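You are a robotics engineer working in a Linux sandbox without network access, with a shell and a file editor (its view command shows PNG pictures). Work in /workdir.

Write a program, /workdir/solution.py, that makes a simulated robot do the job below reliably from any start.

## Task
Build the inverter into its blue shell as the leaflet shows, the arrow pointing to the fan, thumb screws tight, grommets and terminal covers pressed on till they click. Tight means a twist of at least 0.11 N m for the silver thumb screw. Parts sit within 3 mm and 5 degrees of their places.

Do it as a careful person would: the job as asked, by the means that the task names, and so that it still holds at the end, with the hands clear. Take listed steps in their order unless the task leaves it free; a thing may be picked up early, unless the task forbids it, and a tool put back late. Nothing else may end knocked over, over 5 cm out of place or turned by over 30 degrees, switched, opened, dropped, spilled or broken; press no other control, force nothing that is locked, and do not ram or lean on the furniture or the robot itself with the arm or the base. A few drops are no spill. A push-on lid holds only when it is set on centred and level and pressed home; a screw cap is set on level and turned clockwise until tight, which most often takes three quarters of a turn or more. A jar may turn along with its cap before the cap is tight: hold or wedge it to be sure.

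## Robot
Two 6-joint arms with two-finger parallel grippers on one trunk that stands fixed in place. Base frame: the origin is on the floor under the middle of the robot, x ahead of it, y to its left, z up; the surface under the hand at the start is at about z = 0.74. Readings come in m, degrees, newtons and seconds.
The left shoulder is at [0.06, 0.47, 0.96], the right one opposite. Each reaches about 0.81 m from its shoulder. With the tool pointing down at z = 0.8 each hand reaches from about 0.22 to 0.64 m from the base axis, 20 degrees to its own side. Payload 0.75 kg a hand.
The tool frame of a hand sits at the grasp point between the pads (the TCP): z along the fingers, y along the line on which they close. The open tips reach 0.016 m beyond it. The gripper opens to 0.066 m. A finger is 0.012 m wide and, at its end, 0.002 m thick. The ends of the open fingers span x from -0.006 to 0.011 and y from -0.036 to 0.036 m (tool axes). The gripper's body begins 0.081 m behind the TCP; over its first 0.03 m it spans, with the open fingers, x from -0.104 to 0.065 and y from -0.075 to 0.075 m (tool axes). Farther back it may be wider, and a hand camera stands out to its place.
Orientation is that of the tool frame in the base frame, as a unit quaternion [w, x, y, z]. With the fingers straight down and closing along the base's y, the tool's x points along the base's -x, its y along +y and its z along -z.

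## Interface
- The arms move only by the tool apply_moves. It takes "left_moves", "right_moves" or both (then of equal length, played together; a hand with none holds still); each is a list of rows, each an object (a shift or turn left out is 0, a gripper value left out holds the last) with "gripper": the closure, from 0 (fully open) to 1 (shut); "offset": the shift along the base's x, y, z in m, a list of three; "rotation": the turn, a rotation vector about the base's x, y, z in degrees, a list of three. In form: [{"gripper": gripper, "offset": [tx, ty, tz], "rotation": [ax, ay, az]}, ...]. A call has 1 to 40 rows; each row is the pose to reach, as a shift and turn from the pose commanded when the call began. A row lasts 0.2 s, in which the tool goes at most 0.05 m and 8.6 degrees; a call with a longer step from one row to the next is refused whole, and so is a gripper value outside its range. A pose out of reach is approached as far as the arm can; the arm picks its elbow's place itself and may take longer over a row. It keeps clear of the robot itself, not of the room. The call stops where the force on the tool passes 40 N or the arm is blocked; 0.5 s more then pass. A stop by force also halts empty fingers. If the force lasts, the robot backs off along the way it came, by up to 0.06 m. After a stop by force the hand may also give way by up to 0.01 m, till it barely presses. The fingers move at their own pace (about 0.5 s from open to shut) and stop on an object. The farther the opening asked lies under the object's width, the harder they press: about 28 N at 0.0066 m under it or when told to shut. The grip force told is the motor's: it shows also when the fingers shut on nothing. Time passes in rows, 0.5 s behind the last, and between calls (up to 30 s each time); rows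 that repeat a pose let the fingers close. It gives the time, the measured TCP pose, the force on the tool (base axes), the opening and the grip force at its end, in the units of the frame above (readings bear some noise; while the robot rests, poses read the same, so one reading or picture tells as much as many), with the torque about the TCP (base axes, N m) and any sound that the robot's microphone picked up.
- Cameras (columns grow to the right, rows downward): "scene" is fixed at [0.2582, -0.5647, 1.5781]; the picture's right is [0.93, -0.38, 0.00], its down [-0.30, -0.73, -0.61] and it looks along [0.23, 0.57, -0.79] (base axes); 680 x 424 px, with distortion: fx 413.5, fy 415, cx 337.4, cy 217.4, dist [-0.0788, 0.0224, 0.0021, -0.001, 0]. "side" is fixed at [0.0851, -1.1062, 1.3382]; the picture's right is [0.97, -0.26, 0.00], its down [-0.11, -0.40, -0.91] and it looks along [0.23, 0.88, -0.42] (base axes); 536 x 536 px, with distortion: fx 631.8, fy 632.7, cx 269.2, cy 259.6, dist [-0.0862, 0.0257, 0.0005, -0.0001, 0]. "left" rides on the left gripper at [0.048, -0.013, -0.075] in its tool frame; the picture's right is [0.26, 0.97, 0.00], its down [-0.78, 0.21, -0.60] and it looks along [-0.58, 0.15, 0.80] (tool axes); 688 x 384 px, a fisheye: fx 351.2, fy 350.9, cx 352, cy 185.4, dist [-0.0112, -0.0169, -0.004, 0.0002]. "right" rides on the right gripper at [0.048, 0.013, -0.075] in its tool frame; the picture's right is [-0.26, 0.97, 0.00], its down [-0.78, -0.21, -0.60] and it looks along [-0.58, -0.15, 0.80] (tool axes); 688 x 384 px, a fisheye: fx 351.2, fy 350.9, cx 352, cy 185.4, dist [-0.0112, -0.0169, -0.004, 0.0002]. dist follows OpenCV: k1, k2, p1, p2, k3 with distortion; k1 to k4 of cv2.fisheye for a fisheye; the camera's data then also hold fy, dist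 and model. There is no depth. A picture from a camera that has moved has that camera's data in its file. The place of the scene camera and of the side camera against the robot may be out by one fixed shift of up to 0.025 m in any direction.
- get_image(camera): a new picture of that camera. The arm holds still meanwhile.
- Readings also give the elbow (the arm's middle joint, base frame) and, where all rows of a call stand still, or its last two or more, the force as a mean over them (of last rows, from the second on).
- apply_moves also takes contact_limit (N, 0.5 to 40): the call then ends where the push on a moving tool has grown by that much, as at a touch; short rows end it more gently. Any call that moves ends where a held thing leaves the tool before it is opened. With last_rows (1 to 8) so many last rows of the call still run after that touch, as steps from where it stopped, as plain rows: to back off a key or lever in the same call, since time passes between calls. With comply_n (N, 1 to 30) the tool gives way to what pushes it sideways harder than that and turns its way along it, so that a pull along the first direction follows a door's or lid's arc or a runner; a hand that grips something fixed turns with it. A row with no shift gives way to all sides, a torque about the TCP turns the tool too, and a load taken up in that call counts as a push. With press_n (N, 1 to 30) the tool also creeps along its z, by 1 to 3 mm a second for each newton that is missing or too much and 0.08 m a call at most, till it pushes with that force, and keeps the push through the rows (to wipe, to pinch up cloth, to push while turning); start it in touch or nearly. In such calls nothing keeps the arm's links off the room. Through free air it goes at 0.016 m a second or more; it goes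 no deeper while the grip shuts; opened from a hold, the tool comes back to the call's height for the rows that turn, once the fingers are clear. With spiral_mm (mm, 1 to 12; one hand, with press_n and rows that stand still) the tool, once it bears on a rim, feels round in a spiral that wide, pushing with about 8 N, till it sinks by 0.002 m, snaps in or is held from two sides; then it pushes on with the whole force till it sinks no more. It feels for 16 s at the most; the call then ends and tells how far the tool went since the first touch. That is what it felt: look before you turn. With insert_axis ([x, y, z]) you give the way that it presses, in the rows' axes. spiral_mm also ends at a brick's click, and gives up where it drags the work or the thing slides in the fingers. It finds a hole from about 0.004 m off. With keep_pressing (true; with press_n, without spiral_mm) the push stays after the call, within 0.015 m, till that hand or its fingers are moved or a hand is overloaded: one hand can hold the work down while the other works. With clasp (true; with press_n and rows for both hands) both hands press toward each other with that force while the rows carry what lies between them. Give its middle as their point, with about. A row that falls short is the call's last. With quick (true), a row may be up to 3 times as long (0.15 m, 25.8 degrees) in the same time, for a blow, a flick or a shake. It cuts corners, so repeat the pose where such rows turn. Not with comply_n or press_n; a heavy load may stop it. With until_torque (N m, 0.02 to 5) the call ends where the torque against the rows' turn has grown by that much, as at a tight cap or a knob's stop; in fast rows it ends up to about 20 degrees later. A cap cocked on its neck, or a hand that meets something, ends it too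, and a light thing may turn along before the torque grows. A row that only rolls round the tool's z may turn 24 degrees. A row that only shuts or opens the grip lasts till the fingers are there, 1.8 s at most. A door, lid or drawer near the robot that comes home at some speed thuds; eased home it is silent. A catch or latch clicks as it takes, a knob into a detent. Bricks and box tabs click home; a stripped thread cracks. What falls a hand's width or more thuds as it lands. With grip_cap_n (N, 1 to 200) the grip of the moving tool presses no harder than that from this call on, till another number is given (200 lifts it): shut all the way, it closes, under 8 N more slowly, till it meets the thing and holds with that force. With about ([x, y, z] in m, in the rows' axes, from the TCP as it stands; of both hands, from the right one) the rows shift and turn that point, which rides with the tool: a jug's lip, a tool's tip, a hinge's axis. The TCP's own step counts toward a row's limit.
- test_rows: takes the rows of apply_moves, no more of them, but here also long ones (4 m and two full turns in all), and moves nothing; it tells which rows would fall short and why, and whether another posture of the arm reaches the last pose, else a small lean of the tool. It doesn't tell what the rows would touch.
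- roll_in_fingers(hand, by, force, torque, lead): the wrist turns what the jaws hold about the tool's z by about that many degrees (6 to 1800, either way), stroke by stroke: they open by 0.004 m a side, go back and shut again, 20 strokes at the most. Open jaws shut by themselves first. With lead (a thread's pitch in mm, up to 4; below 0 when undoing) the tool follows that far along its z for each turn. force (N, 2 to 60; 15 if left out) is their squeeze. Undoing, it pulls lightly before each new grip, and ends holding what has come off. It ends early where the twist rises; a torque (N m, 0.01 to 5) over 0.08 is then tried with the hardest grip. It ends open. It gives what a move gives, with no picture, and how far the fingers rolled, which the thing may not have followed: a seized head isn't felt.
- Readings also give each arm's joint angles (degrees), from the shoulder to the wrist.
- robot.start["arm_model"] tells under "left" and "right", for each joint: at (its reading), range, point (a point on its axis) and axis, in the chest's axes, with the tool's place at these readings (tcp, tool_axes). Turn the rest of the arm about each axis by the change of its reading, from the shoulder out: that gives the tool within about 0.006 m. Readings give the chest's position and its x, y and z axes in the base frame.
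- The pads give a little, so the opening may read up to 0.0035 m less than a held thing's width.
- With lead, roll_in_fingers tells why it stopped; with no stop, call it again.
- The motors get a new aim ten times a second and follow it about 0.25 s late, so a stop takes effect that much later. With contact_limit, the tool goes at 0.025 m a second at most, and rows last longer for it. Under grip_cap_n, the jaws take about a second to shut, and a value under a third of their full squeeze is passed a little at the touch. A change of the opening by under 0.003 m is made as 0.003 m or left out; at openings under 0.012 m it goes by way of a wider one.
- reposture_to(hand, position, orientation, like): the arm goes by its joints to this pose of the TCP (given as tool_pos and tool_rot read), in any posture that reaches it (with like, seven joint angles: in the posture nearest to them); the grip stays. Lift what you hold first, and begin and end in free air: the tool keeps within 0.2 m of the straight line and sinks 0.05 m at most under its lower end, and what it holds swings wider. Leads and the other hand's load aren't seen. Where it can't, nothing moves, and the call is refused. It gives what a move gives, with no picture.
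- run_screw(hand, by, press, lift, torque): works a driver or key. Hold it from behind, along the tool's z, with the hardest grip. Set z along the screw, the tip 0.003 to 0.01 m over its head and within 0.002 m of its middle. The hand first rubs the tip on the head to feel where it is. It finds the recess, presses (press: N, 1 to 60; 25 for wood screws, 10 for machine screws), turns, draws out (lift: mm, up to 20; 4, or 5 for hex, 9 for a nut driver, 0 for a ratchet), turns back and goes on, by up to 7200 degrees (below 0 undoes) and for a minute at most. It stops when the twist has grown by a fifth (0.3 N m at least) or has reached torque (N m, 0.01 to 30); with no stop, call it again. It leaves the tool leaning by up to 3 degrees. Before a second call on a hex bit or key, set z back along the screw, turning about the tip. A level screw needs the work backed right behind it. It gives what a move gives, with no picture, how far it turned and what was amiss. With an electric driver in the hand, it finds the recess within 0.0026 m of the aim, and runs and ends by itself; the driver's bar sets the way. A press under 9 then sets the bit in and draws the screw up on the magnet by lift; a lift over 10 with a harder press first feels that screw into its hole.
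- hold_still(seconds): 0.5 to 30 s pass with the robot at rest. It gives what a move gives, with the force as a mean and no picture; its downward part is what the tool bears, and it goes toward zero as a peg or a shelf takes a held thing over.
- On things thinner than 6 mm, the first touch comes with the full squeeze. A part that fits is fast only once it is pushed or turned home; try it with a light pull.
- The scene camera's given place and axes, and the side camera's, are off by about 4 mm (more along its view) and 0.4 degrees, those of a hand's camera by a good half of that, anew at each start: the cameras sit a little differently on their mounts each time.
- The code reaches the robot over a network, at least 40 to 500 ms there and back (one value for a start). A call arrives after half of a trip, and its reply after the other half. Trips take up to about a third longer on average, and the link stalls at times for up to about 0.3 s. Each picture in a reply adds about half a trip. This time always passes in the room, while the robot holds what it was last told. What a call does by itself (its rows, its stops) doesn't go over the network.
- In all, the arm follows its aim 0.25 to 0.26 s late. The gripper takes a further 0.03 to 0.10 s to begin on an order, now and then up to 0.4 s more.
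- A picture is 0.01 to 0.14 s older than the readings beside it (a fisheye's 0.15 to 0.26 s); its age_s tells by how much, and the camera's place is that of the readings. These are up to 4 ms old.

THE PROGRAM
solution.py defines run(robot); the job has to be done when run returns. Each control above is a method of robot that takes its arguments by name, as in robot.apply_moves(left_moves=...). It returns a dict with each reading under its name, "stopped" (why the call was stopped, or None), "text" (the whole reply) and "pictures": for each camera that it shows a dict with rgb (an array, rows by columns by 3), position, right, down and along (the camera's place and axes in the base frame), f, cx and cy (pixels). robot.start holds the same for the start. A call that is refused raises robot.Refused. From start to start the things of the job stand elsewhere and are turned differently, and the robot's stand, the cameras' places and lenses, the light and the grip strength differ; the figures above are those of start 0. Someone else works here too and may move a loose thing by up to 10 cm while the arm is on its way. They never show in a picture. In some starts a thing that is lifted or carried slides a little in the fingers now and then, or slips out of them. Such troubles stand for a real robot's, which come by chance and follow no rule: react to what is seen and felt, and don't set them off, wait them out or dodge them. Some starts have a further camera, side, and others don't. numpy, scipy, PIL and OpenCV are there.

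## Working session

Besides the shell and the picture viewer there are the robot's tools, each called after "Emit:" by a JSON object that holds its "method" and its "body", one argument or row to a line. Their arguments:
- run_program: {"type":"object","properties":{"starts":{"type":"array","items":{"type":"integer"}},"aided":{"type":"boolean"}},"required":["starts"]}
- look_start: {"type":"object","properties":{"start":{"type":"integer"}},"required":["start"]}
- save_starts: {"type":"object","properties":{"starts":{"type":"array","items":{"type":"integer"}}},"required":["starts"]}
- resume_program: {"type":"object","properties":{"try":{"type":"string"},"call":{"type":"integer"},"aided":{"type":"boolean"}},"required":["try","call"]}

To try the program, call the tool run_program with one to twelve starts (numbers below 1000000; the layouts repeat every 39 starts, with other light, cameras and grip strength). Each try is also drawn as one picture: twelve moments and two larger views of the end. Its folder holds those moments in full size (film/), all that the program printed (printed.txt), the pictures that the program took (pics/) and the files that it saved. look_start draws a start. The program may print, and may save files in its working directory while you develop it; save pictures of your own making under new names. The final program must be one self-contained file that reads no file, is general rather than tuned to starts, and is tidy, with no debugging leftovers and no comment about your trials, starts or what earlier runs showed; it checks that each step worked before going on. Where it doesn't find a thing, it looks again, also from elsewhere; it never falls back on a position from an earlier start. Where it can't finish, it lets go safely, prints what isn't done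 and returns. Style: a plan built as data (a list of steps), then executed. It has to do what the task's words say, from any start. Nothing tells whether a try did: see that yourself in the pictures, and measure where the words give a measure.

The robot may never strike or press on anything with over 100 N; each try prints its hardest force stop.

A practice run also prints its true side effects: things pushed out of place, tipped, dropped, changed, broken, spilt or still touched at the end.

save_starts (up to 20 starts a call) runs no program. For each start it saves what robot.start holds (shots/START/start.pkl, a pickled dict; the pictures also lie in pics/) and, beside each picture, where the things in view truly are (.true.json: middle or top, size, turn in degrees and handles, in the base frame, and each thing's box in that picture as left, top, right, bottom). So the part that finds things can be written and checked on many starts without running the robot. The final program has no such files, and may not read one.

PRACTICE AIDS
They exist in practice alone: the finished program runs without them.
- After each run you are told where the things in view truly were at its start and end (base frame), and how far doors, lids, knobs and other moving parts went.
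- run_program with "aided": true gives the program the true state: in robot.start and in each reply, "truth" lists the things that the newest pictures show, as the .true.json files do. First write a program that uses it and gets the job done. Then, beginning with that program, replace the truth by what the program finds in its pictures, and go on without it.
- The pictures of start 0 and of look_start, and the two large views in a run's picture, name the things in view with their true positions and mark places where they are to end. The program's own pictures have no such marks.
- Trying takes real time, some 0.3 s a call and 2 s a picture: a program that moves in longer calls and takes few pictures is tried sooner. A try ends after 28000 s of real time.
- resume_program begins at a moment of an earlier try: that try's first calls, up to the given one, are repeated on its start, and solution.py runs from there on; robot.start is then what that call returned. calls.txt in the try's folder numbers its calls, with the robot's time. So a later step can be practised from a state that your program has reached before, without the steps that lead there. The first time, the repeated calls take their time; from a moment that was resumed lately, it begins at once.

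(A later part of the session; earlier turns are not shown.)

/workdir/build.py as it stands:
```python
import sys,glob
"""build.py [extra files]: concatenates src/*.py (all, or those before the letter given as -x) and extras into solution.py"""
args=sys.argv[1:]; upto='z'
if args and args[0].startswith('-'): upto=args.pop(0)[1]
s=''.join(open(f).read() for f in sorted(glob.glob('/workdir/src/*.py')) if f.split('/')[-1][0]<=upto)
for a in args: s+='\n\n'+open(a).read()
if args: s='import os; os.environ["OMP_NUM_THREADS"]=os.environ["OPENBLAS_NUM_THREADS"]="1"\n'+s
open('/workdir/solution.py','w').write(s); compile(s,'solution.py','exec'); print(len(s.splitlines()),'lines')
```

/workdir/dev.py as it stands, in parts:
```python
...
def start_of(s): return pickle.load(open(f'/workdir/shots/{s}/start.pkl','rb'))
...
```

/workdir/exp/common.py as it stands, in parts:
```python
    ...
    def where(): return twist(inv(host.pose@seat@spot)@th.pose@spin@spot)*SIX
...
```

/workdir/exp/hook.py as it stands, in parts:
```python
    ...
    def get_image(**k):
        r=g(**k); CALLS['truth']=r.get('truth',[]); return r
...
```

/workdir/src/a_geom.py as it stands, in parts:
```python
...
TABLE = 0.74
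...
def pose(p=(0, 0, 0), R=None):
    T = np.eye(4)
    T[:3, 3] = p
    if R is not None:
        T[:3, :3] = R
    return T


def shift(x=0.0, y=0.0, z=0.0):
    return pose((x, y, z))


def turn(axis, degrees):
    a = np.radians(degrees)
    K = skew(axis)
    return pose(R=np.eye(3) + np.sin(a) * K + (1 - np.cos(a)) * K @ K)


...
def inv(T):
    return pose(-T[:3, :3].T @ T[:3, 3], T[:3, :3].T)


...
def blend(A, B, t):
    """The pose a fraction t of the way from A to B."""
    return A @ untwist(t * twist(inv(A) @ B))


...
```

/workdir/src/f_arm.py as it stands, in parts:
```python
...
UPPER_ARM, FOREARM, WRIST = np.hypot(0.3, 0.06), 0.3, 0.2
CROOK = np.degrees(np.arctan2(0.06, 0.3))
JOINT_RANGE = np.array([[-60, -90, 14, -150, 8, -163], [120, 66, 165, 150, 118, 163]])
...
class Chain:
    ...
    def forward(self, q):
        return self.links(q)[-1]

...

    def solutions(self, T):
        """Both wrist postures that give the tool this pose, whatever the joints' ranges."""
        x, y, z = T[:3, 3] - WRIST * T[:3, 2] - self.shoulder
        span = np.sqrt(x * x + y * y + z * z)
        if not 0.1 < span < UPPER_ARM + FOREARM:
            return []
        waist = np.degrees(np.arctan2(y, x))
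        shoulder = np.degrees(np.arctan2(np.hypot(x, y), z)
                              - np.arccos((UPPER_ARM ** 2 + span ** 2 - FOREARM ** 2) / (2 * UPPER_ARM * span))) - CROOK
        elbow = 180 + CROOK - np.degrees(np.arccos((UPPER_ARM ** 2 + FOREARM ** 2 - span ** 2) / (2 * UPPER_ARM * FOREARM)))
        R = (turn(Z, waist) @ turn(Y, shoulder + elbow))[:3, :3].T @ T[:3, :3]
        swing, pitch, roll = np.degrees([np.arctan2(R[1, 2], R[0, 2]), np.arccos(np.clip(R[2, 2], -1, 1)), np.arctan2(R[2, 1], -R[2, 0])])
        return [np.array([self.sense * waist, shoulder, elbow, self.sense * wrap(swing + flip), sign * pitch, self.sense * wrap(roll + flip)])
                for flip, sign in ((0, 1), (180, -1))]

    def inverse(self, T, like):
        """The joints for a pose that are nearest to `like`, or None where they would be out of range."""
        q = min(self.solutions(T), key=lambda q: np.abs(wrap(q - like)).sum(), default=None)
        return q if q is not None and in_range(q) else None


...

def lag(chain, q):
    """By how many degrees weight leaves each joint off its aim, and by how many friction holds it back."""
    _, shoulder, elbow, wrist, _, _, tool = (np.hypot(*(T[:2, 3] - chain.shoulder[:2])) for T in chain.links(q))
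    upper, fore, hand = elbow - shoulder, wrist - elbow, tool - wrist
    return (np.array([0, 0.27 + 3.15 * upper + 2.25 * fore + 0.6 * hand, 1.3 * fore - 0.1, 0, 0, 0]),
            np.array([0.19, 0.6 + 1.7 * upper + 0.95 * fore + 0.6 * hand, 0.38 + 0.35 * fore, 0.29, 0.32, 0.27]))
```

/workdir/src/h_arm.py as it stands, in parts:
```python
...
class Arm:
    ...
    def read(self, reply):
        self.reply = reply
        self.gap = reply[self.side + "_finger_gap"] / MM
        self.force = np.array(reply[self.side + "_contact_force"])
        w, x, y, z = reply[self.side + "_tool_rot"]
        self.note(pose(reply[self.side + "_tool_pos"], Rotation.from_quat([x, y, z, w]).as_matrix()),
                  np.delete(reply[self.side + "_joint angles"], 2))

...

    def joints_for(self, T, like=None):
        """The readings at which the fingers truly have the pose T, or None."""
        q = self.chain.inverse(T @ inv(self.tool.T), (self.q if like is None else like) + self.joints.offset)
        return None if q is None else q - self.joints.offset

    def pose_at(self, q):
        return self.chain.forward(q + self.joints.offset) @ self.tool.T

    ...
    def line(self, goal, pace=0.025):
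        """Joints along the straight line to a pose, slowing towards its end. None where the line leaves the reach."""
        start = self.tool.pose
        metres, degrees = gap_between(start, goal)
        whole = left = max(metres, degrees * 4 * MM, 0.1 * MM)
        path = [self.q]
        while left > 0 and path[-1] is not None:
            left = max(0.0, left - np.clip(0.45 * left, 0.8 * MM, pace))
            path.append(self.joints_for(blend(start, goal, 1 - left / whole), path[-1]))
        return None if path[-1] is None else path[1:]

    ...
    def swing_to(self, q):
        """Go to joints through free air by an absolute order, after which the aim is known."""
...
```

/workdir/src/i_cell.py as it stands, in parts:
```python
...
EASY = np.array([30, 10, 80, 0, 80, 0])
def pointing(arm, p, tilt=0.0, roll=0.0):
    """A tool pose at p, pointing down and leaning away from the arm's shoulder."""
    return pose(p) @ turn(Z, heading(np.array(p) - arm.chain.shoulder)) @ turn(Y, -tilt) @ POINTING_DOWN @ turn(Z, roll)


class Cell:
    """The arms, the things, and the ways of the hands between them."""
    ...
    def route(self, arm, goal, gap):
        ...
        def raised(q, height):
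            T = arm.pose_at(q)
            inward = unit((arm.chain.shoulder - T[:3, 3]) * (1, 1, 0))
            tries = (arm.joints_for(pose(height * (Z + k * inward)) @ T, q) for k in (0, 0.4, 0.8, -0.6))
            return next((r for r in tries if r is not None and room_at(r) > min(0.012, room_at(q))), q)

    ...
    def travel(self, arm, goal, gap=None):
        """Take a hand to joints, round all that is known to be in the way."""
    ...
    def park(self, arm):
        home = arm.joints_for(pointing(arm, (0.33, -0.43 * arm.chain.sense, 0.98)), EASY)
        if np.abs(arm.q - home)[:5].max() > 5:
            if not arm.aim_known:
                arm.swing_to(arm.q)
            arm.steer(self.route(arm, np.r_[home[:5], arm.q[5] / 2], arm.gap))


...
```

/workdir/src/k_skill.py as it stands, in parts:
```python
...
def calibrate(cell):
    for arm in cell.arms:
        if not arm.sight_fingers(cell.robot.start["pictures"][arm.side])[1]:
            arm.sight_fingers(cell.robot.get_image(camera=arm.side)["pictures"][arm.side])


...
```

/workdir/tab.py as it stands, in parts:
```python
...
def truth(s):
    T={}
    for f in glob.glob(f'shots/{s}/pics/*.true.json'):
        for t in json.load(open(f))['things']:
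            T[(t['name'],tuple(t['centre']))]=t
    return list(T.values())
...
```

```bash
cd /workdir && cat exp/e6.py exp/e7.py exp/e8.py tab.py m.py mont.py; cat shots/0/pics/*scene*.true.json 2>/dev/null | head -c 3000; ls shots/0 shots/0/pics
```

```text
def run(robot):
    watch(robot)
    cell,P=setup(robot); shell=P['lower'][0]; up=P['upper'][0]; L,R=cell.arms; st=P['strip'][0]
    up.attach(shell)
    G=pinches((0,0,0),Y,14.8,3,(45,-45,55,-55,35,-35),spare=12)[:6]
    slots=[shift(x*MM,0,.014+(.0075 if r<3 else .0045)) for x,r in STRIP_HOLES]
    holes=[shift(a*.101,b*.0375,.031+.0075) for a,b in CORNERS]
    top=[Grasp(turn(X,180)@shift(z=.0025-.016),14.8,28,0)]
    for n in range(2):
        ways=[(best_way(cell,g,G,[g.pose@turn(Z,k*180) for k in (0,1)],[T for h in slots for T in spins(st.pose@shift(z=.005)@h,24)]),g) for g in P['screw']]
        say([w[0] and round(w[0].cost,2) for w in ways]); ways=[w for w in ways if w[0]]
        if not ways: break
        way,th=min(ways,key=lambda w:w[0].cost); a=way.arm; P['screw'].remove(th)
        tr=lambda: true_near('screw',th.pose[:3,3])
        seat=shift(z=-.005)@inv(st.pose)@way.place.pose
        note('screw',n,a.side,round(way.cost,2),way.pick.q.round(),way.place.q.round(),seat[:3,3]*1e3)
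        spin=pick(cell,th,way); state(a,'picked'); say('  inhand',twist(way.grasp.T@th.T@spin)*SIX,tr())
        entry=.014+.0175-seat[2,3]
        goal,where,S=bring(cell,th,way,spin,seat,st,shift(z=-.0175),.03,entry,(.35,.35,1.2,2,2,5)); say(tr(),true_near('strip',st.pose[:3,3]))
        a.advance(S(),.0025+.003); state(a,f'advanced {where()}'); cell.observe(a); say('  seen',where(),tr())
        a.glide(goal(.004),pace=.002,free=False); state(a,f'down {where()}'); cell.observe(a); say('  seen',where(),tr())
        a.grip(19); cell.observe(a)
        let_go(cell,a,way.grasp.opening,-.03*a.tool.pose[:3,2]+.01*Z,st,doubt(1,5)); th.put(st,seat,doubt([.7,.7,.3],[2,2,.1])); cell.observe(a); say('  result',twist(inv(seat)@th.T)*SIX,tr())
        w=best_way(cell,th,top,spins(th.pose,24),[T for h in holes for T in spins(up.pose@shift(z=.008)@h,12)])
        if not w: say('no top grasp'); continue
        a=w.arm; seat=shift(z=-.008)@inv(up.pose)@w.place.pose; holes=[h for h in holes if norm((h-seat)[:3,3])>.01]
        note('top',a.side,w.pick.q.round(),w.place.q.round())
        spin=pick(cell,th,w); state(a,'picked'); say('  inhand',twist(w.grasp.T@th.T@spin)*SIX,tr())
        q=w.place.q.copy(); d=a.chain.sense*(-140*a.chain.sense-q[5]); 
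        seat=seat@turn(Z,-d); q[5]=-140*a.chain.sense; w=w._replace(place=w.place._replace(q=q))
        goal,where,S=bring(cell,th,w,spin,seat,up,shift(z=-.0175),.03,.010,(.35,.35,1.2,1,1,9)); say(tr(),true_near('upper',up.pose[:3,3]),true_near('lower',up.pose[:3,3]),a.q)
        a.advance(S(),.0025+.002); state(a,f'advanced {where()}'); cell.observe(a); say('  seen',where(),tr())
        base=a.aim; tip=S()[:3,3]
        a.play([base+a.yielding(-5*Z,tip)]*3); state(a,f'pressed {where()}'); cell.observe(a); say('   ',tr())
        e6=np.eye(6)[5]*a.chain.sense
        def stroke(total,parts,look=False):
            for k in range(parts):
                a.play([a.aim+e6*total/parts]*2)
                if look: cell.observe(a)
                say(f'   roll q={a.q[5]:.1f} lag={(a.aim-a.q)[5]*a.chain.sense:.2f} Mz={a.reply[a.side+"_moment"][2]} F={a.force} gap={a.gap:.1f} tip={apply(inv(up.pose@seat)@a.tool.pose,[0,0,.016])*1e3}',tr() if look else '')
                if abs((a.aim-a.q)[5])>1.9: return True
        stroke(280,7,n==0)
        a.play([a.lead(a.q,0)]*2); a.grip(24); th.attach(up); a.load=None; cell.observe(a); say('   released',tr())
        a.play([a.aim-e6*280]*2)
        T=a.tool.pose; a.glide(shift(z=(up.pose@seat)[2,3]-.003-apply(T,[0,0,.016])[2])@T,pace=.003,free=False)
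        for k in range(11):
            a.grip(0); done=stroke(280,7)
            a.grip(24); cell.observe(a); say('   ',k,tr(),true_near('upper',up.pose[:3,3]))
            if done: break
            a.play([a.aim-e6*280]*2)
        a.glide(shift(z=.04)@a.tool.pose,free=False); cell.observe(a); say('  end',tr())
def run(robot):
    watch(robot); robot.apply_moves(left_moves=[{'offset':[0,0,.015*k]} for k in range(1,7)])
    cell,P=setup(robot); shell=P['lower'][0]; up=P['upper'][0]; L,R=cell.arms; up.attach(shell)
    th=max(P['screw'],key=lambda t:t.pose[0,3]); tr=lambda: true_near('screw',th.pose[:3,3])
    seat=min([shift(a*.101,b*.0375,.031+.0075) for a,b in CORNERS],key=lambda h:norm(((up.pose@h)-th.pose)[:2,3]))
    th.put(up,seat@shift(z=.0005),doubt([.5,.5,.7],[.5,.5,.1]))
    for dx,roll in ((0,-60),(3,0),(0,60)):
        top=[Grasp(turn(X,180)@shift(-dx*MM,0,.0055-.016),14.8,28,0)]
        w=best_way(cell,th,top,spins(up.pose@seat@shift(z=.002),12),spins(up.pose@seat@shift(z=.002),12),scenery=[(up.shape,up.pose)])
        a=w.arm; e6=np.eye(6)[5]*a.chain.sense
        q=w.pick.q.copy(); d=a.chain.sense*(roll*a.chain.sense-q[5]); q[5]=roll*a.chain.sense
        rel0=inv(up.pose)@w.pick.pose@turn(Z,-d)@shift(z=-.002); g=lambda d: up.pose@rel0@top[0].T@shift(z=-d)
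        note('turn',a.side,q.round()); cell.travel(a,a.joints_for(g(.03),q),28); cell.observe(a); a.glide(g(.015)); cell.observe(a); a.glide(g(0),pace=.005); tips=shift(z=.01)@turn(X,180)
        a.settle(g(0)@tips,tips,(.5,.5,.5,1,1,5)); cell.observe(a); say('   ',tr())
        a.grip(0); say(a.gap,a.reply['left_grasp_force'])
        for j in range(14):
            a.play([a.aim+e6*2]*2); r=a.reply; cell.observe(a)
            say(j,'%.1f %.2f/%.2f'%(a.q[5],(a.aim-a.q)[5]*a.chain.sense,r[a.side+'_moment'][2]),a.force,a.gap,apply(inv(up.pose@seat)@a.tool.pose,[0,0,.016])*1e3,tr(),true_near('lower',up.pose[:3,3]))
            if r['stopped']: break
        a.grip(28); cell.observe(a); say('released',tr())
        a.glide(shift(z=.04)@a.tool.pose,free=False); cell.observe(a)
def run(robot):
    watch(robot)
    cell,P=setup(robot); shell=P['lower'][0]; up=P['upper'][0]; fan=P['fan'][0]; L,R=cell.arms
    for t in (up,fan,P['outlet'][0]): t.attach(shell)
    black=P['cover'][0]
    c=black.pose[:3,3]; cell.travel(R,R.joints_for(pointing(R,c+[-.06,0,.09],25,0),EASY)); v=cell.observe(R)
    n,lab,st,cen=cv2.connectedComponentsWithStats(v.mask('red')); pts=[v.on_level(cen[k],.75)[0] for k in range(1,n) if st[k,4]>60]
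    p=min(pts,key=lambda p:norm(p-c)); say('red',pts); red=cell.add('red',cover('red')); red.rest_at(flat(p[0],p[1],0,.7495),4,.1); cell.observe(R)
    G=pinches((0,0,1),Y,18.8,3,(45,-45,55,-55,35,-35),spare=12)[:6]
    H=[g for x in (-45,45,0) for g in pinches((x,0,42),Y,41.6,8,(0,15,-15,30,-30),spare=14,cost=abs(x+45)/60)]
    for th,x in ((black,-.0271),(red,.0271)):
        seats=spins(shift(x,-.0165,.042)@turn(X,90),24); back=(fan.pose@seats[0])[:3,2]
        tr=lambda: (true_near('cover',th.pose[:3,3]),true_near('fan',th.pose[:3,3]))
        way=best_way(cell,th,G,spins(th.pose,24),[fan.pose@s@shift(z=.005) for s in seats],back=back)
        if not way: say('NO WAY'); continue
        a=way.arm; b=L if a is R else R; seat=inv(fan.pose)@way.place.pose@shift(z=-.005)
        note(th.name,a.side,round(way.cost,2),way.pick.q.round(),way.place.q.round(),way.grasp.T[:3,2])
        spin=pick(cell,th,way); state(a,'picked'); say('  inhand',twist(way.grasp.T@th.T@spin)*SIX,tr())
        goal,where,S=bring(cell,th,way,spin,seat,fan,shift(z=-.0095),.025,.017,(.4,.4,1.2,1.5,1.5,5)); say(tr())
        a.advance(S(),.0025+.003); state(a,f'advanced {where()}'); cell.observe(a); say('  seen',where(),tr())
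        for h in (.009,.004,0):
            a.glide(goal(h),pace=.002,free=False); state(a,f'h={h} {where()}'); cell.observe(a); say('  seen',where(),tr())
        hw=best_way(cell,up,H,[up.pose],[up.pose],arms=[b],scenery=[(DECK,np.eye(4))]); note('hold',hw.pick.q.round(),hw.grasp.T[:3,3])
        cell.travel(b,b.joints_for(up.pose@hw.grasp.T@shift(z=-.03),hw.pick.q),hw.grasp.opening); cell.observe(b); b.glide(up.pose@hw.grasp.T,pace=.005); b.grip(0); state(b,'holding')
        base,hb=a.lead(a.q,0),b.aim; tip=S()[:3,3]; into=-back
        for F in (5,10,15,20,25,30,35):
            b.play([hb+b.yielding(-F*into*.8-10*Z,PINCH)]*2)
            a.play([base+a.yielding(F*into,tip)]*3); state(a,f'F={F} {where()}'); state(b,'   b'); cell.observe(a); say('  seen',where(),tr())
            if 'heard' in a.reply['text']: break
        for k in (.5,0):
            a.play([a.lead(a.q,0)+a.yielding(k*F*into,tip)]*2); b.play([b.lead(b.q,0)+b.yielding(-k*F*into*.8,PINCH)]*2)
        b.grip(hw.grasp.opening); b.glide(shift(z=.04)@b.tool.pose,free=False)
        let_go(cell,a,way.grasp.opening,-.04*a.tool.pose[:3,2],fan,doubt(1,2)); cell.observe(a); say('  result',twist(inv(seat)@th.T@spin)*SIX,tr())
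import json,glob,pickle,numpy as np,collections
def truth(s):
    T={}
    for f in glob.glob(f'shots/{s}/pics/*.true.json'):
        for t in json.load(open(f))['things']:
            T[(t['name'],tuple(t['centre']))]=t
    return list(T.values())
if __name__=='__main__':
    by=collections.defaultdict(list)
    for s in range(39):
        for t in truth(s): by[t['name']].append((s,t))
    for n,l in by.items():
        print('==',n,len(l), set(tuple(t['size']) for s,t in l), set(k for s,t in l for k in t))
        if 'screw' in n or 'grommet' in n or 'cover' in n:
            c=np.array([t['centre'] for s,t in l]); print(c.min(0),c.max(0), collections.Counter((t['tilt'],tuple(t['foot_top_z'])) for s,t in l))
        else:
            print('; '.join(f"{s}:{t['centre'][0]:.3f},{t['centre'][1]:.3f},{t['centre'][2]:.3f} {t['yaw']:.0f}/{t['tilt']}" for s,t in l))
import sys,glob
from mont import *
run=glob.glob(f'runs/{sys.argv[1]}*')[0]; ns=[]
for a in sys.argv[2].split(','):
    ns+=list(range(int(a.split('-')[0]),int(a.split('-')[1])+1)) if '-' in a else [int(a)]
sc=float(sys.argv[3]) if len(sys.argv)>3 else (1 if len(ns)<=4 else .66)
montage([f'{run}/o{n:03d}.jpg' for n in ns],'v/a.png',2 if sc>.7 else 3,sc,['']*len(ns))
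import cv2,sys,numpy as np
def montage(files,out,cols,scale=1.0,labels=None):
    ims=[]
    for i,f in enumerate(files):
        im=cv2.imread(f) if isinstance(f,str) else f
        if im is None: continue
        im=cv2.resize(im,None,fx=scale,fy=scale,interpolation=cv2.INTER_AREA if scale<1 else cv2.INTER_CUBIC)
        cv2.putText(im,labels[i] if labels else (f[-28:] if isinstance(f,str) else str(i)),(3,14),cv2.FONT_HERSHEY_SIMPLEX,0.5,(0,255,255),1)
        ims.append(im)
    h=max(i.shape[0] for i in ims); w=max(i.shape[1] for i in ims)
    rows=(len(ims)+cols-1)//cols
    o=np.zeros((rows*h,cols*w,3),np.uint8)
    for k,im in enumerate(ims):
        r,c=divmod(k,cols); o[r*h:r*h+im.shape[0],c*w:c*w+im.shape[1]]=im
    cv2.imwrite(out,o)
if __name__=='__main__':
    montage(sys.argv[4:],sys.argv[1],int(sys.argv[2]),float(sys.argv[3]))
{"time_s": 0.0, "things": [{"name": "blue lower shell", "centre": [0.477, 0.053, 0.769], "size": [0.236, 0.144, 0.059], "yaw": -45.0, "tilt": 0, "foot_top_z": [0.74, 0.799], "box": [280, 202, 374, 249]}, {"name": "pale green insulating liner", "centre": [0.475, 0.295, 0.758], "size": [0.167, 0.068, 0.004], "yaw": -90.0, "tilt": 0, "foot_top_z": [0.756, 0.76], "box": [272, 127, 299, 153]}, {"name": "tested circuit board", "centre": [0.352, 0.29, 0.764], "size": [0.082, 0.168, 0.048], "yaw": 5.0, "tilt": 0, "foot_top_z": [0.74, 0.788], "box": [227, 137, 265, 171]}, {"name": "pink thermal pad", "centre": [0.56, 0.295, 0.758], "size": [0.06, 0.02, 0.003], "yaw": -90.0, "tilt": 0, "foot_top_z": [0.756, 0.759], "box": [313, 133, 326, 146]}, {"name": "blue finned upper shell", "centre": [0.344, -0.252, 0.761], "size": [0.236, 0.092, 0.042], "yaw": -90.0, "tilt": 0, "foot_top_z": [0.74, 0.782], "box": [276, 280, 362, 407]}, {"name": "black fan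 end", "centre": [0.52, -0.199, 0.771], "size": [0.085, 0.055, 0.039], "yaw": 180.0, "tilt": 88, "foot_top_z": [0.742, 0.799], "box": [367, 268, 405, 300]}, {"name": "black outlet end", "centre": [0.52, -0.27, 0.77], "size": [0.085, 0.055, 0.024], "yaw": 0.0, "tilt": 87, "foot_top_z": [0.742, 0.798], "box": [382, 301, 421, 329]}, {"name": "black rubber grommet", "centre": [0.395, 0.423, 0.749], "size": [0.015, 0.015, 0.017], "yaw": 57.0, "tilt": 0, "foot_top_z": [0.74, 0.757], "box": [250, 126, 255, 133]}, {"name": "silver thumb screw", "centre": [0.439, -0.211, 0.747], "size": [0.015, 0.015, 0.022], "yaw": -124.0, "tilt": 90, "foot_top_z": [0.74, 0.755], "box": [349, 301, 356, 312]}, {"name": "black rubber grommet", "centre": [0.27, -0.141, 0.749], "size": [0.015, 0.015, 0.017], "yaw": 172.0, "tilt": 0, "foot_top_z": [0.74, 0.757], "box": [262, 302, 270, 311]}, {"name": "silver thumb screw", "centre": [0.264, -0.187, 0.747], "size": [0.015, 0.015, 0.022], "yaw": -174.0, "tilt": 90, "foot_top_z": [0.74, 0.755], "box": [265, 321, 277, 330]}, {"name": "black rubber grommet", "centre": [0.273, 0.22, 0.749], "size": [0.015, 0.015, 0.017], "yaw": 153.0, "tilt": 0, "foot_top_z": [0.74, 0.757], "box": [224, 185, 230, 192]}, {"name": "silver thumb screw", "centre": [0.673, -0.188, 0.747], "size": [0.015, 0.015, 0.022], "yaw": 66.0, "tilt": 90, "foot_top_z": [0.74, 0.755], "box": [437, 259, 444, 269]}, {"name": "black rubber grommet", "centre": [0.309, 0.071, 0.754], "size": [0.015, 0.015, 0.017], "yaw": 85.0, "tilt": 0, "foot_top_z": [0.746, 0.763]}, {"name": "silver thumb screw", "centre": [0.598, -0.126, 0.747], "size": [0.015, 0.015, 0.022], "yaw": 60.0, "tilt": 90, "foot_top_z": [0.74, 0.755], "box": [396, 249, 403, 258]}, {"name": "black terminal cover", "centre": [0.645, -0.267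, 0.749], "size": [0.019, 0.019, 0.019], "yaw": -41.0, "tilt": 0, "foot_top_z": [0.74, 0.759], "box": [443, 289, 453, 301]}]}shots/0:
pics
start.pkl

shots/0/pics:
000_left.json
000_left.png
000_left.true.json
000_right.json
000_right.png
000_right.true.json
000_scene.json
000_scene.png
000_scene.true.json
000_side.json
000_side.png
000_side.true.json
```

View /workdir/start0/pics/000_scene.png

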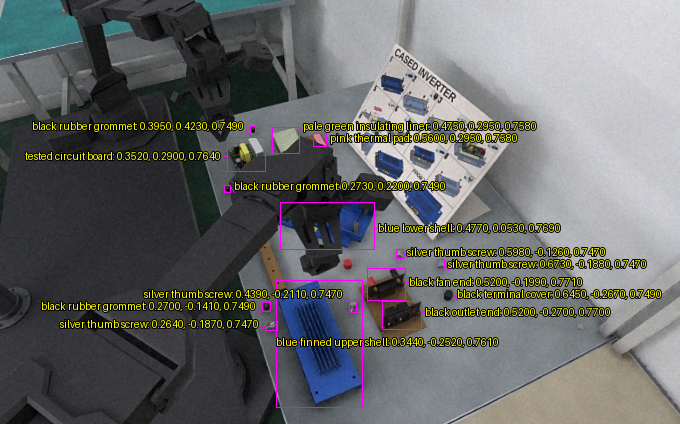

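```bash
cd /workdir && cat > t1.py <<'EOF'
from tab import *
import cv2
im=np.full((1000,1400,3),255,np.uint8)
def px(x,y): return int(700-y*1100),int(1050-x*1100)
col={'screw':(0,0,255),'grommet':(0,0,0),'cover':(0,160,0)}
for s in range(39):
    T=truth(s); g=lambda k:[t for t in T if k in t['name']]
    l=g('liner')[0]['centre']; dx,dy=l[0]-.475,l[1]-.295
    sh=g('lower')[0]; b=g('board')[0]; u=g('upper')[0]; p=g('pad')[0]
    f=lambda t:f"{t['centre'][0]:.2f},{t['centre'][1]:.2f}/{t['yaw']:.0f}"
    print(s,f'st {dx:.2f},{dy:.2f} sh',f(sh),'b',f(b),'u',f(u),'pad',f"{(p['centre'][0]-dx)*1e3:.0f},{(p['centre'][1]-dy)*1e3:.0f},{(p['centre'][2])*1e3:.0f} {p['yaw']:.0f}/{p['tilt']}",'n',len(g('grommet')),len(g('screw')),'instrip',sum(t['foot_top_z'][0]>.742 for t in g('grommet')),sum(t['tilt']<45 for t in g('screw')), 'side' if glob.glob(f'shots/{s}/pics/*side*') else '')
    for k in col:
        for t in g(k): cv2.circle(im,px(t['centre'][0],t['centre'][1]),3,col[k],-1)
for sy in (.47,-.47):
    for r in (.585,.66,.72): cv2.circle(im,px(.06,sy),int(r*1100),(200,200,200),1)
for x in np.arange(.2,.9,.1): cv2.putText(im,f'{x:.1f}',px(x,.62),0,.5,0,1); cv2.line(im,px(x,.58),px(x,-.6),(235,235,235),1)
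for y in np.arange(-.5,.6,.1): cv2.putText(im,f'{y:.1f}',px(.12,y),0,.5,0,1)
cv2.imwrite('v/a.png',im)
EOF
python t1.py
```

```text
0 st 0.00,0.00 sh 0.48,0.05/-45 b 0.35,0.29/5 u 0.34,-0.25/-90 pad 560,295,758 -90/0 n 4 4 instrip 1 0 side
1 st -0.05,0.05 sh 0.46,0.06/-118 b 0.27,0.41/167 u 0.35,-0.38/-24 pad 546,294,752 -93/48 n 4 4 instrip 0 0 side
2 st 0.00,0.00 sh 0.55,0.02/97 b 0.33,0.35/179 u 0.37,-0.34/-88 pad 557,293,758 -86/0 n 4 4 instrip 0 0 side
3 st 0.00,0.00 sh 0.50,0.03/30 b 0.33,0.27/-176 u 0.36,-0.43/63 pad 559,298,758 -78/0 n 4 4 instrip 0 0 side
4 st 0.05,0.10 sh 0.51,0.12/-90 b 0.43,0.39/-1 u 0.48,-0.35/5 pad 560,295,758 -90/0 n 4 4 instrip 0 0 side
5 st 0.00,0.00 sh 0.50,0.07/144 b 0.34,0.38/-91 u 0.31,-0.27/-85 pad 546,296,751 -92/46 n 4 4 instrip 0 0 side
6 st 0.00,0.10 sh 0.44,0.13/87 b 0.35,0.47/6 u 0.31,-0.19/-88 pad 555,294,758 -90/0 n 4 4 instrip 0 0 side
7 st -0.05,-0.05 sh 0.46,-0.05/-83 b 0.29,0.29/2 u 0.30,-0.39/107 pad 582,298,744 -91/166 n 4 4 instrip 0 0 side
8 st 0.00,0.00 sh 0.46,0.02/-90 b 0.36,0.33/-172 u 0.33,-0.26/-113 pad 560,295,758 -90/0 n 4 4 instrip 0 0 side
9 st -0.05,-0.05 sh 0.41,-0.03/-90 b 0.29,0.28/3 u 0.30,-0.33/-84 pad 560,295,758 -90/0 n 4 4 instrip 0 0 side
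10 st 0.10,0.00 sh 0.60,0.06/-174 b 0.42,0.34/1 u 0.54,-0.45/-87 pad 560,295,758 -90/0 n 4 4 instrip 0 0 side
11 st 0.00,0.00 sh 0.50,0.05/-76 b 0.32,0.28/-88 u 0.37,-0.32/-90 pad 566,293,758 -89/0 n 4 4 instrip 0 0 side
12 st -0.05,-0.05 sh 0.41,-0.03/-90 b 0.27,0.28/16 u 0.28,-0.36/101 pad 546,294,752 -94/49 n 4 4 instrip 0 0 side
13 st 0.05,0.05 sh 0.56,0.08/4 b 0.40,0.40/162 u 0.45,-0.27/97 pad 561,292,758 -83/0 n 4 4 instrip 0 0 side
14 st 0.00,-0.05 sh 0.49,-0.05/-85 b 0.34,0.29/-153 u 0.39,-0.46/-1 pad 572,295,753 -91/90 n 4 4 instrip 0 0 side
15 st -0.05,-0.05 sh 0.45,0.02/-25 b 0.30,0.29/-30 u 0.29,-0.34/-89 pad 545,294,751 -87/45 n 4 4 instrip 0 0 side
16 st -0.05,-0.05 sh 0.41,-0.03/-90 b 0.28,0.31/-38 u 0.27,-0.39/-72 pad 550,297,753 -90/68 n 4 4 instrip 0 0 side
17 st 0.10,0.00 sh 0.59,0.06/119 b 0.42,0.30/82 u 0.43,-0.30/-81 pad 565,295,758 -95/0 n 4 4 instrip 0 0 side
18 st -0.05,-0.05 sh 0.49,0.01/-98 b 0.26,0.23/9 u 0.33,-0.42/79 pad 558,296,758 -86/0 n 4 4 instrip 0 0 side
19 st -0.05,0.10 sh 0.40,0.12/87 b 0.26,0.41/3 u 0.24,-0.25/88 pad 545,298,751 -86/47 n 4 4 instrip 0 0 side
20 st -0.05,-0.05 sh 0.41,-0.03/-90 b 0.30,0.22/-176 u 0.32,-0.40/-94 pad 557,292,758 -92/0 n 4 4 instrip 0 0 side
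21 st -0.05,0.10 sh 0.44,0.17/-78 b 0.32,0.47/-3 u 0.30,-0.19/-86 pad 559,298,758 -93/0 n 4 4 instrip 0 0 side
22 st 0.00,0.00 sh 0.48,0.05/-133 b 0.35,0.37/-1 u 0.31,-0.27/83 pad 539,291,745 -94/0 n 4 4 instrip 0 0 side
23 st -0.05,-0.05 sh 0.46,0.00/94 b 0.29,0.32/-176 u 0.32,-0.32/-107 pad 584,299,744 -88/168 n 4 4 instrip 0 0 side
24 st -0.05,0.05 sh 0.43,0.05/-95 b 0.29,0.37/-87 u 0.32,-0.28/99 pad 535,295,745 -92/180 n 4 4 instrip 0 0 side
25 st 0.05,0.10 sh 0.48,0.14/-88 b 0.40,0.42/12 u 0.38,-0.23/-104 pad 560,295,758 -90/0 n 4 4 instrip 0 0 side
26 st 0.00,0.10 sh 0.44,0.12/80 b 0.36,0.39/-4 u 0.35,-0.17/-90 pad 541,296,745 -93/0 n 4 4 instrip 0 0 side
27 st -0.05,-0.05 sh 0.39,-0.06/91 b 0.30,0.24/-19 u 0.34,-0.47/93 pad 540,291,745 -88/0 n 4 4 instrip 0 0 side
28 st -0.05,0.05 sh 0.41,0.04/-97 b 0.29,0.36/-156 u 0.33,-0.27/85 pad 564,298,758 -86/0 n 4 4 instrip 0 0 side
29 st 0.05,0.10 sh 0.51,0.10/171 b 0.41,0.44/4 u 0.40,-0.16/-87 pad 570,295,753 -90/64 n 4 4 instrip 0 0 side
30 st 0.00,-0.10 sh 0.45,-0.09/91 b 0.33,0.16/66 u 0.34,-0.41/-74 pad 560,295,758 -90/0 n 4 4 instrip 0 0 side
31 st 0.00,0.00 sh 0.46,0.00/-89 b 0.34,0.39/-31 u 0.29,-0.36/96 pad 557,298,758 -91/0 n 4 4 instrip 0 0 side
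32 st 0.00,-0.05 sh 0.46,-0.02/-82 b 0.33,0.29/-13 u 0.39,-0.36/97 pad 560,295,758 -90/0 n 4 4 instrip 0 0 side
33 st -0.05,0.05 sh 0.46,0.07/176 b 0.27,0.31/-163 u 0.31,-0.21/61 pad 549,293,752 -89/59 n 4 4 instrip 0 0 side
34 st 0.05,0.00 sh 0.52,0.04/-93 b 0.42,0.41/-174 u 0.38,-0.32/-95 pad 541,293,745 -86/0 n 4 4 instrip 0 0 side
35 st 0.00,0.00 sh 0.46,0.02/-90 b 0.32,0.36/-8 u 0.38,-0.33/-104 pad 545,294,751 -86/45 n 4 4 instrip 0 0 side
36 st 0.00,0.10 sh 0.46,0.12/-90 b 0.32,0.43/164 u 0.40,-0.22/87 pad 543,295,751 -86/41 n 4 4 instrip 0 0 side
37 st 0.05,0.15 sh 0.54,0.16/74 b 0.41,0.50/-1 u 0.37,-0.20/106 pad 587,294,743 -88/170 n 4 4 instrip 0 0 side
38 st 0.00,0.00 sh 0.47,0.00/-89 b 0.36,0.37/-11 u 0.37,-0.32/91 pad 541,297,745 -95/0 n 4 4 instrip 0 0 side
```

View /workdir/v/a.png

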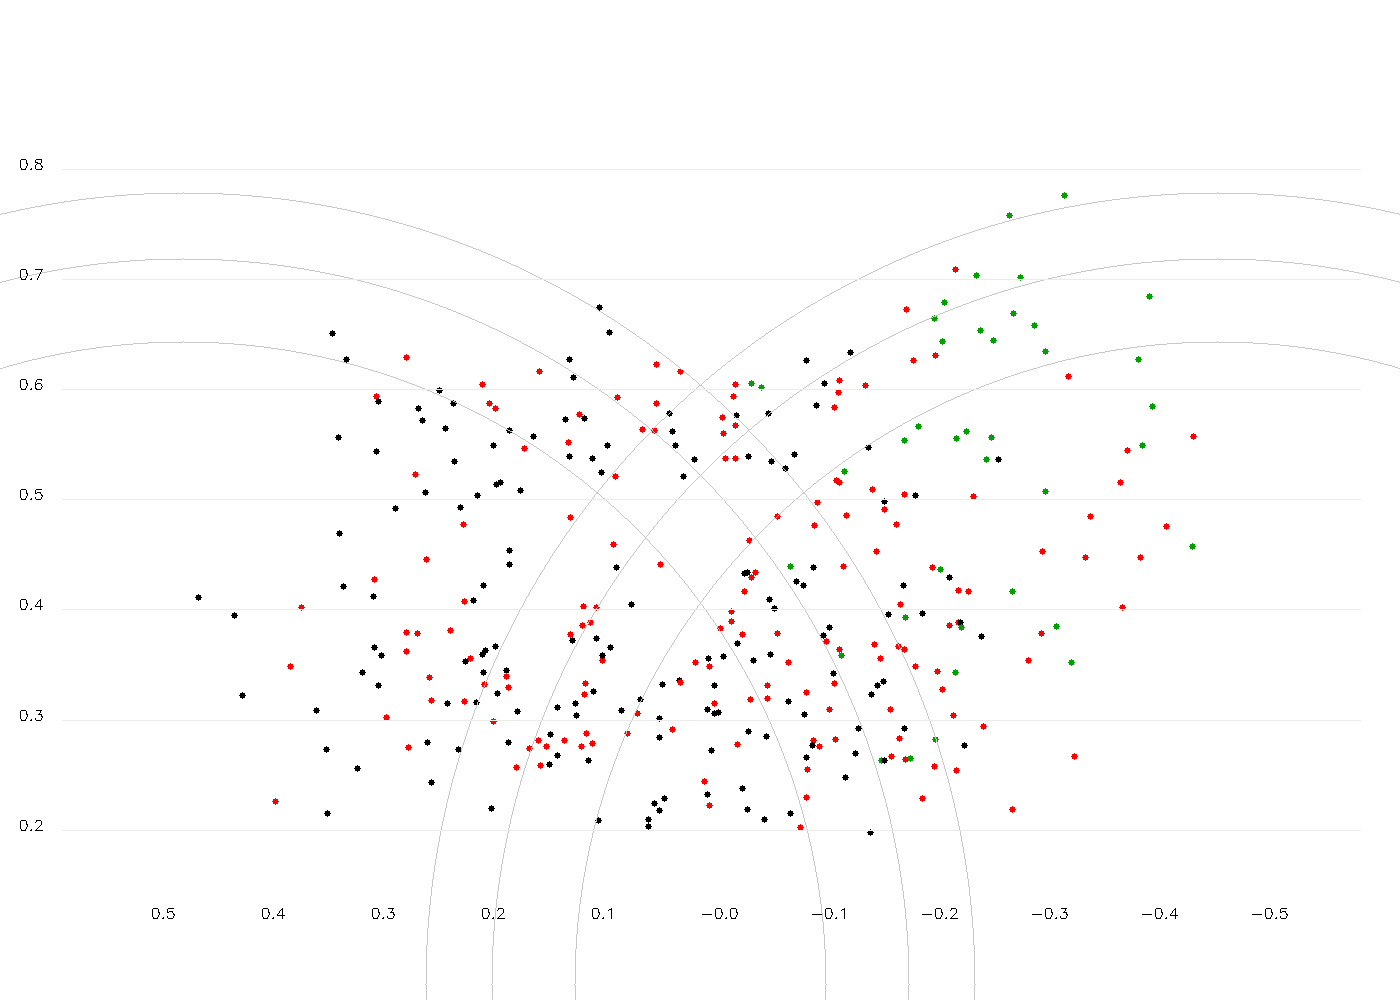

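```bash
cd /workdir && rm -f V010.pkl && mkdir -p old/src_ctx4 && cp src/*.py old/src_ctx4/ && python - <<'EOF'
import re
s=open('src/f_arm.py').read()
a=s.index('    def solutions(self, T):'); b=s.index('def lag(chain, q):')
s=s[:a]+'''    def inverse(self, T):
        """The joints for a pose, or for each of many; NaN where it is out of reach."""
        x, y, z = np.moveaxis(T[..., :3, 3] - WRIST * T[..., :3, 2] - self.shoulder, -1, 0)
        span = np.sqrt(x * x + y * y + z * z)
        span = np.where((span > 0.1) & (span < UPPER_ARM + FOREARM), span, np.nan)
        waist = np.arctan2(y, x)
        lean = np.arctan2(np.hypot(x, y), z) - np.arccos((UPPER_ARM ** 2 + span ** 2 - FOREARM ** 2) / (2 * UPPER_ARM * span))
        bend = np.pi - np.arccos((UPPER_ARM ** 2 + FOREARM ** 2 - span ** 2) / (2 * UPPER_ARM * FOREARM))
        rx, ry, rz = np.moveaxis(T[..., :3, :3], (-2, -1), (0, 1))
        rx, ry = np.cos(waist) * rx + np.sin(waist) * ry, np.cos(waist) * ry - np.sin(waist) * rx
        rx, rz = np.cos(lean + bend) * rx - np.sin(lean + bend) * rz, np.cos(lean + bend) * rz + np.sin(lean + bend) * rx
        q = np.degrees(np.stack([self.sense * waist, lean, bend, self.sense * np.arctan2(ry[2], rx[2]),
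                                 np.arccos(np.clip(rz[2], -1, 1)), self.sense * np.arctan2(rz[1], -rz[0])], -1))
        q += (0, -CROOK, CROOK, 0, 0, 0)
        return np.where(((q >= JOINT_RANGE[0]) & (q <= JOINT_RANGE[1])).all(axis=-1, keepdims=True), q, np.nan)


'''+s[b:]
open('src/f_arm.py','w').write(s)
s=open('src/h_arm.py').read()
a=s.index('    def joints_for(self, T, like=None):'); b=s.index('    def pose_at(self, q):')
s=s[:a]+'''    def joints_for_all(self, poses):
        """The readings at which the fingers truly have each of these poses; NaN where they cannot."""
        return self.chain.inverse(poses @ inv(self.tool.T)) - self.joints.offset

    def joints_for(self, T):
        q = self.joints_for_all(T)
        return None if np.isnan(q[0]) else q

'''+s[b:]
s=s.replace("self.joints_for(blend(start, goal, 1 - left / whole), path[-1])","self.joints_for(blend(start, goal, 1 - left / whole))")
open('src/h_arm.py','w').write(s)
s=open('src/i_cell.py').read()
s=s.replace("@ T, q) for k","@ T) for k").replace("0.98)), EASY)","0.98)))")
open('src/i_cell.py','w').write(s)
EOF
cat > exp/s1.py <<'EOF'
import pickle
def effort_all(q, T):
    q = np.moveaxis(q, -1, 0)
    over = np.maximum(0, [(45 - q[2]) / 22, (q[2] - 145) / 15, (35 - q[4]) / 18, (q[4] - 105) / 12, (abs(q[3]) - 70) / 60, (abs(q[5]) - 130) / 30])
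    cost = (over ** 2).sum(axis=0)
    return np.where(np.isnan(cost) | (T[..., 2, 2] > -0.35), np.inf, cost)
GAZES=np.array([turn(Z,b)@turn(Y,180-s)@turn(Z,r) for s in (8,20,32,44) for b in range(0,360,20) for r in range(0,360,20)])
def viewpoint(arm,target,distance):
    T=pose(target)@GAZES@shift(z=-distance)@turn(X,-10)@inv(arm.camera.T)
    q=arm.joints_for_all(T); slant=np.degrees(np.arccos(-GAZES[:,2,2]))
    cost=effort_all(q,T)+(slant/25)**2+np.nan_to_num((((q-arm.q)/(200,200,200,90,200,200))**2).sum(1))
    return q[np.argmin(cost)]
def run(robot):
    cell=Cell(robot); calibrate(cell); log=[]
    keep=lambda p: dict(p,rgb=cv2.imencode('.webp',p['rgb'],[64,101])[1])
    for a in cell.arms: a.swing_to(a.joints_for(pointing(a,(0.33,-0.43*a.chain.sense,0.98))))
    r=robot.get_image(camera='scene'); log.append(dict(side='scene',pic=keep(r['pictures']['scene']),truth=r['truth']))
    for a in cell.arms:
        for x,y in ((.28,.46),(.28,.26),(.28,.06),(.47,.06),(.47,.26),(.47,.46),(.65,.40),(.65,.22),(.63,.04)):
            q=viewpoint(a,(x,-y*a.chain.sense,TABLE),.25); cell.travel(a,q)
            r=robot.get_image(camera=a.side); log.append(dict(side=a.side,pic=keep(r['pictures'][a.side]),truth=r['truth'],q=a.q,reply={k:v for k,v in a.reply.items() if k!='pictures'}))
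    pickle.dump(dict(log=log,start=dict(robot.start,pictures={k:keep(p) for k,p in robot.start['pictures'].items()})),open('log.pkl','wb'))
EOF
cat > t2.py <<'EOF'
from dev import *
exec(open('exp/s1.py').read())
class R: start=start_of(0)
c=Cell(R)
for a in c.arms:
    q=np.array([30,10,80,20,70,40.]); print(a.chain.inverse(a.chain.forward(q)))
    a.joints.q=a.joints_for(pointing(a,(0.33,-0.43*a.chain.sense,0.98)))
    for x,y in ((.28,.46),(.28,.26),(.28,.06),(.47,.06),(.47,.26),(.47,.46),(.65,.40),(.65,.22),(.63,.04)):
        q=viewpoint(a,(x,-y*a.chain.sense,TABLE),.25); a.joints.q=q; print(x,y,q.round(),a.tool.pose[:3,3],a.tool.pose[:3,2],a.camera.pose[:3,3])
EOF
python t2.py && python build.py exp/s1.py
```

```text
[30. 10. 80. 20. 70. 40.]
0.28 0.46 [  5.  -4. 129.   1.  74.   0.] [0.27 0.45 0.9 ] [-0.34  0.   -0.94] [0.25 0.44 0.99]
0.28 0.26 [ 38.   9. 113.   6.  77. -11.] [0.28 0.27 0.9 ] [-0.32  0.11 -0.94] [0.26 0.29 0.99]
0.28 0.06 [56. 34. 72. 12. 90.  8.] [0.28 0.07 0.9 ] [-0.32  0.11 -0.94] [0.26 0.09 0.99]
0.47 0.06 [35. 50. 46. 25. 89. 47.] [0.46 0.08 0.9 ] [-0.29 -0.31 -0.91] [0.44 0.08 0.99]
0.47 0.26 [16. 43. 61. 24. 96. 51.] [0.5  0.26 0.9 ] [-0.4  -0.3  -0.86] [0.5  0.25 0.99]
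0.47 0.46 [-10.  34.  76.  22.  91.  43.] [0.5  0.47 0.9 ] [-0.28 -0.42 -0.86] [0.5  0.46 0.99]
0.65 0.4 [-3. 44. 58. 28. 74. 63.] [0.63 0.41 0.9 ] [ 0.12 -0.45 -0.88] [0.62 0.4  0.99]
0.65 0.22 [14. 49. 50. 29. 70. 80.] [0.63 0.24 0.9 ] [ 0.12 -0.49 -0.86] [0.62 0.23 0.99]
0.63 0.04 [ 31.  58.  34.  20.  61. 120.] [0.61 0.07 0.9 ] [ 0.25 -0.5  -0.83] [0.6  0.06 0.99]
[30. 10. 80. 20. 70. 40.]
0.28 0.46 [  5.  -4. 130.   1.  74.   0.] [ 0.27 -0.45  0.9 ] [-0.35 -0.   -0.94] [ 0.25 -0.44  0.99]
0.28 0.26 [ 38.   9. 114.   6.  77. -11.] [ 0.28 -0.27  0.9 ] [-0.33 -0.11 -0.94] [ 0.26 -0.29  0.99]
0.28 0.06 [56. 34. 73. 12. 90.  8.] [ 0.28 -0.07  0.9 ] [-0.33 -0.11 -0.94] [ 0.26 -0.09  0.99]
0.47 0.06 [37. 50. 44. 22. 89. 50.] [ 0.46 -0.07  0.9 ] [-0.27  0.27 -0.92] [ 0.44 -0.07  0.99]
0.47 0.26 [18. 42. 62. 22. 94. 53.] [ 0.49 -0.25  0.9 ] [-0.38  0.26 -0.88] [ 0.5  -0.24  0.99]
0.47 0.46 [-8. 33. 78. 20. 90. 45.] [ 0.49 -0.46  0.9 ] [-0.27  0.38 -0.88] [ 0.5  -0.45  0.99]
0.65 0.4 [-2. 44. 57. 25. 74. 66.] [ 0.63 -0.4   0.9 ] [ 0.12  0.41 -0.91] [ 0.62 -0.39  0.99]
0.65 0.22 [14. 49. 50. 29. 70. 80.] [ 0.63 -0.24  0.9 ] [ 0.11  0.49 -0.86] [ 0.62 -0.23  0.99]
0.63 0.04 [ 31.  58.  33.  20.  61. 120.] [ 0.61 -0.06  0.9 ] [ 0.25  0.5  -0.83] [ 0.6  -0.06  0.99]
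1210 lines
```

```bash
cd /workdir && sed -i 's|    return q\[np.argmin(cost)\]|    cost=cost+1e3*np.maximum(0,T[:,0,3]-.57)\n    return q[np.argmin(cost)]|' exp/s1.py && python t2.py | tail -4 && python build.py exp/s1.py
```

```text
0.47 0.46 [-8. 33. 78. 20. 90. 45.] [ 0.49 -0.46  0.9 ] [-0.27  0.38 -0.88] [ 0.5  -0.45  0.99]
0.65 0.4 [-3. 26. 96. 39. 45. 20.] [ 0.57 -0.41  0.88] [ 0.34  0.42 -0.84] [ 0.52 -0.4   0.95]
0.65 0.22 [19. 30. 89. 29. 36. 48.] [ 0.57 -0.23  0.88] [ 0.34  0.42 -0.84] [ 0.52 -0.22  0.95]
0.63 0.04 [32. 40. 74. 36. 35. 55.] [ 0.55 -0.08  0.88] [ 0.29  0.58 -0.76] [ 0.51 -0.09  0.95]
1211 lines
```

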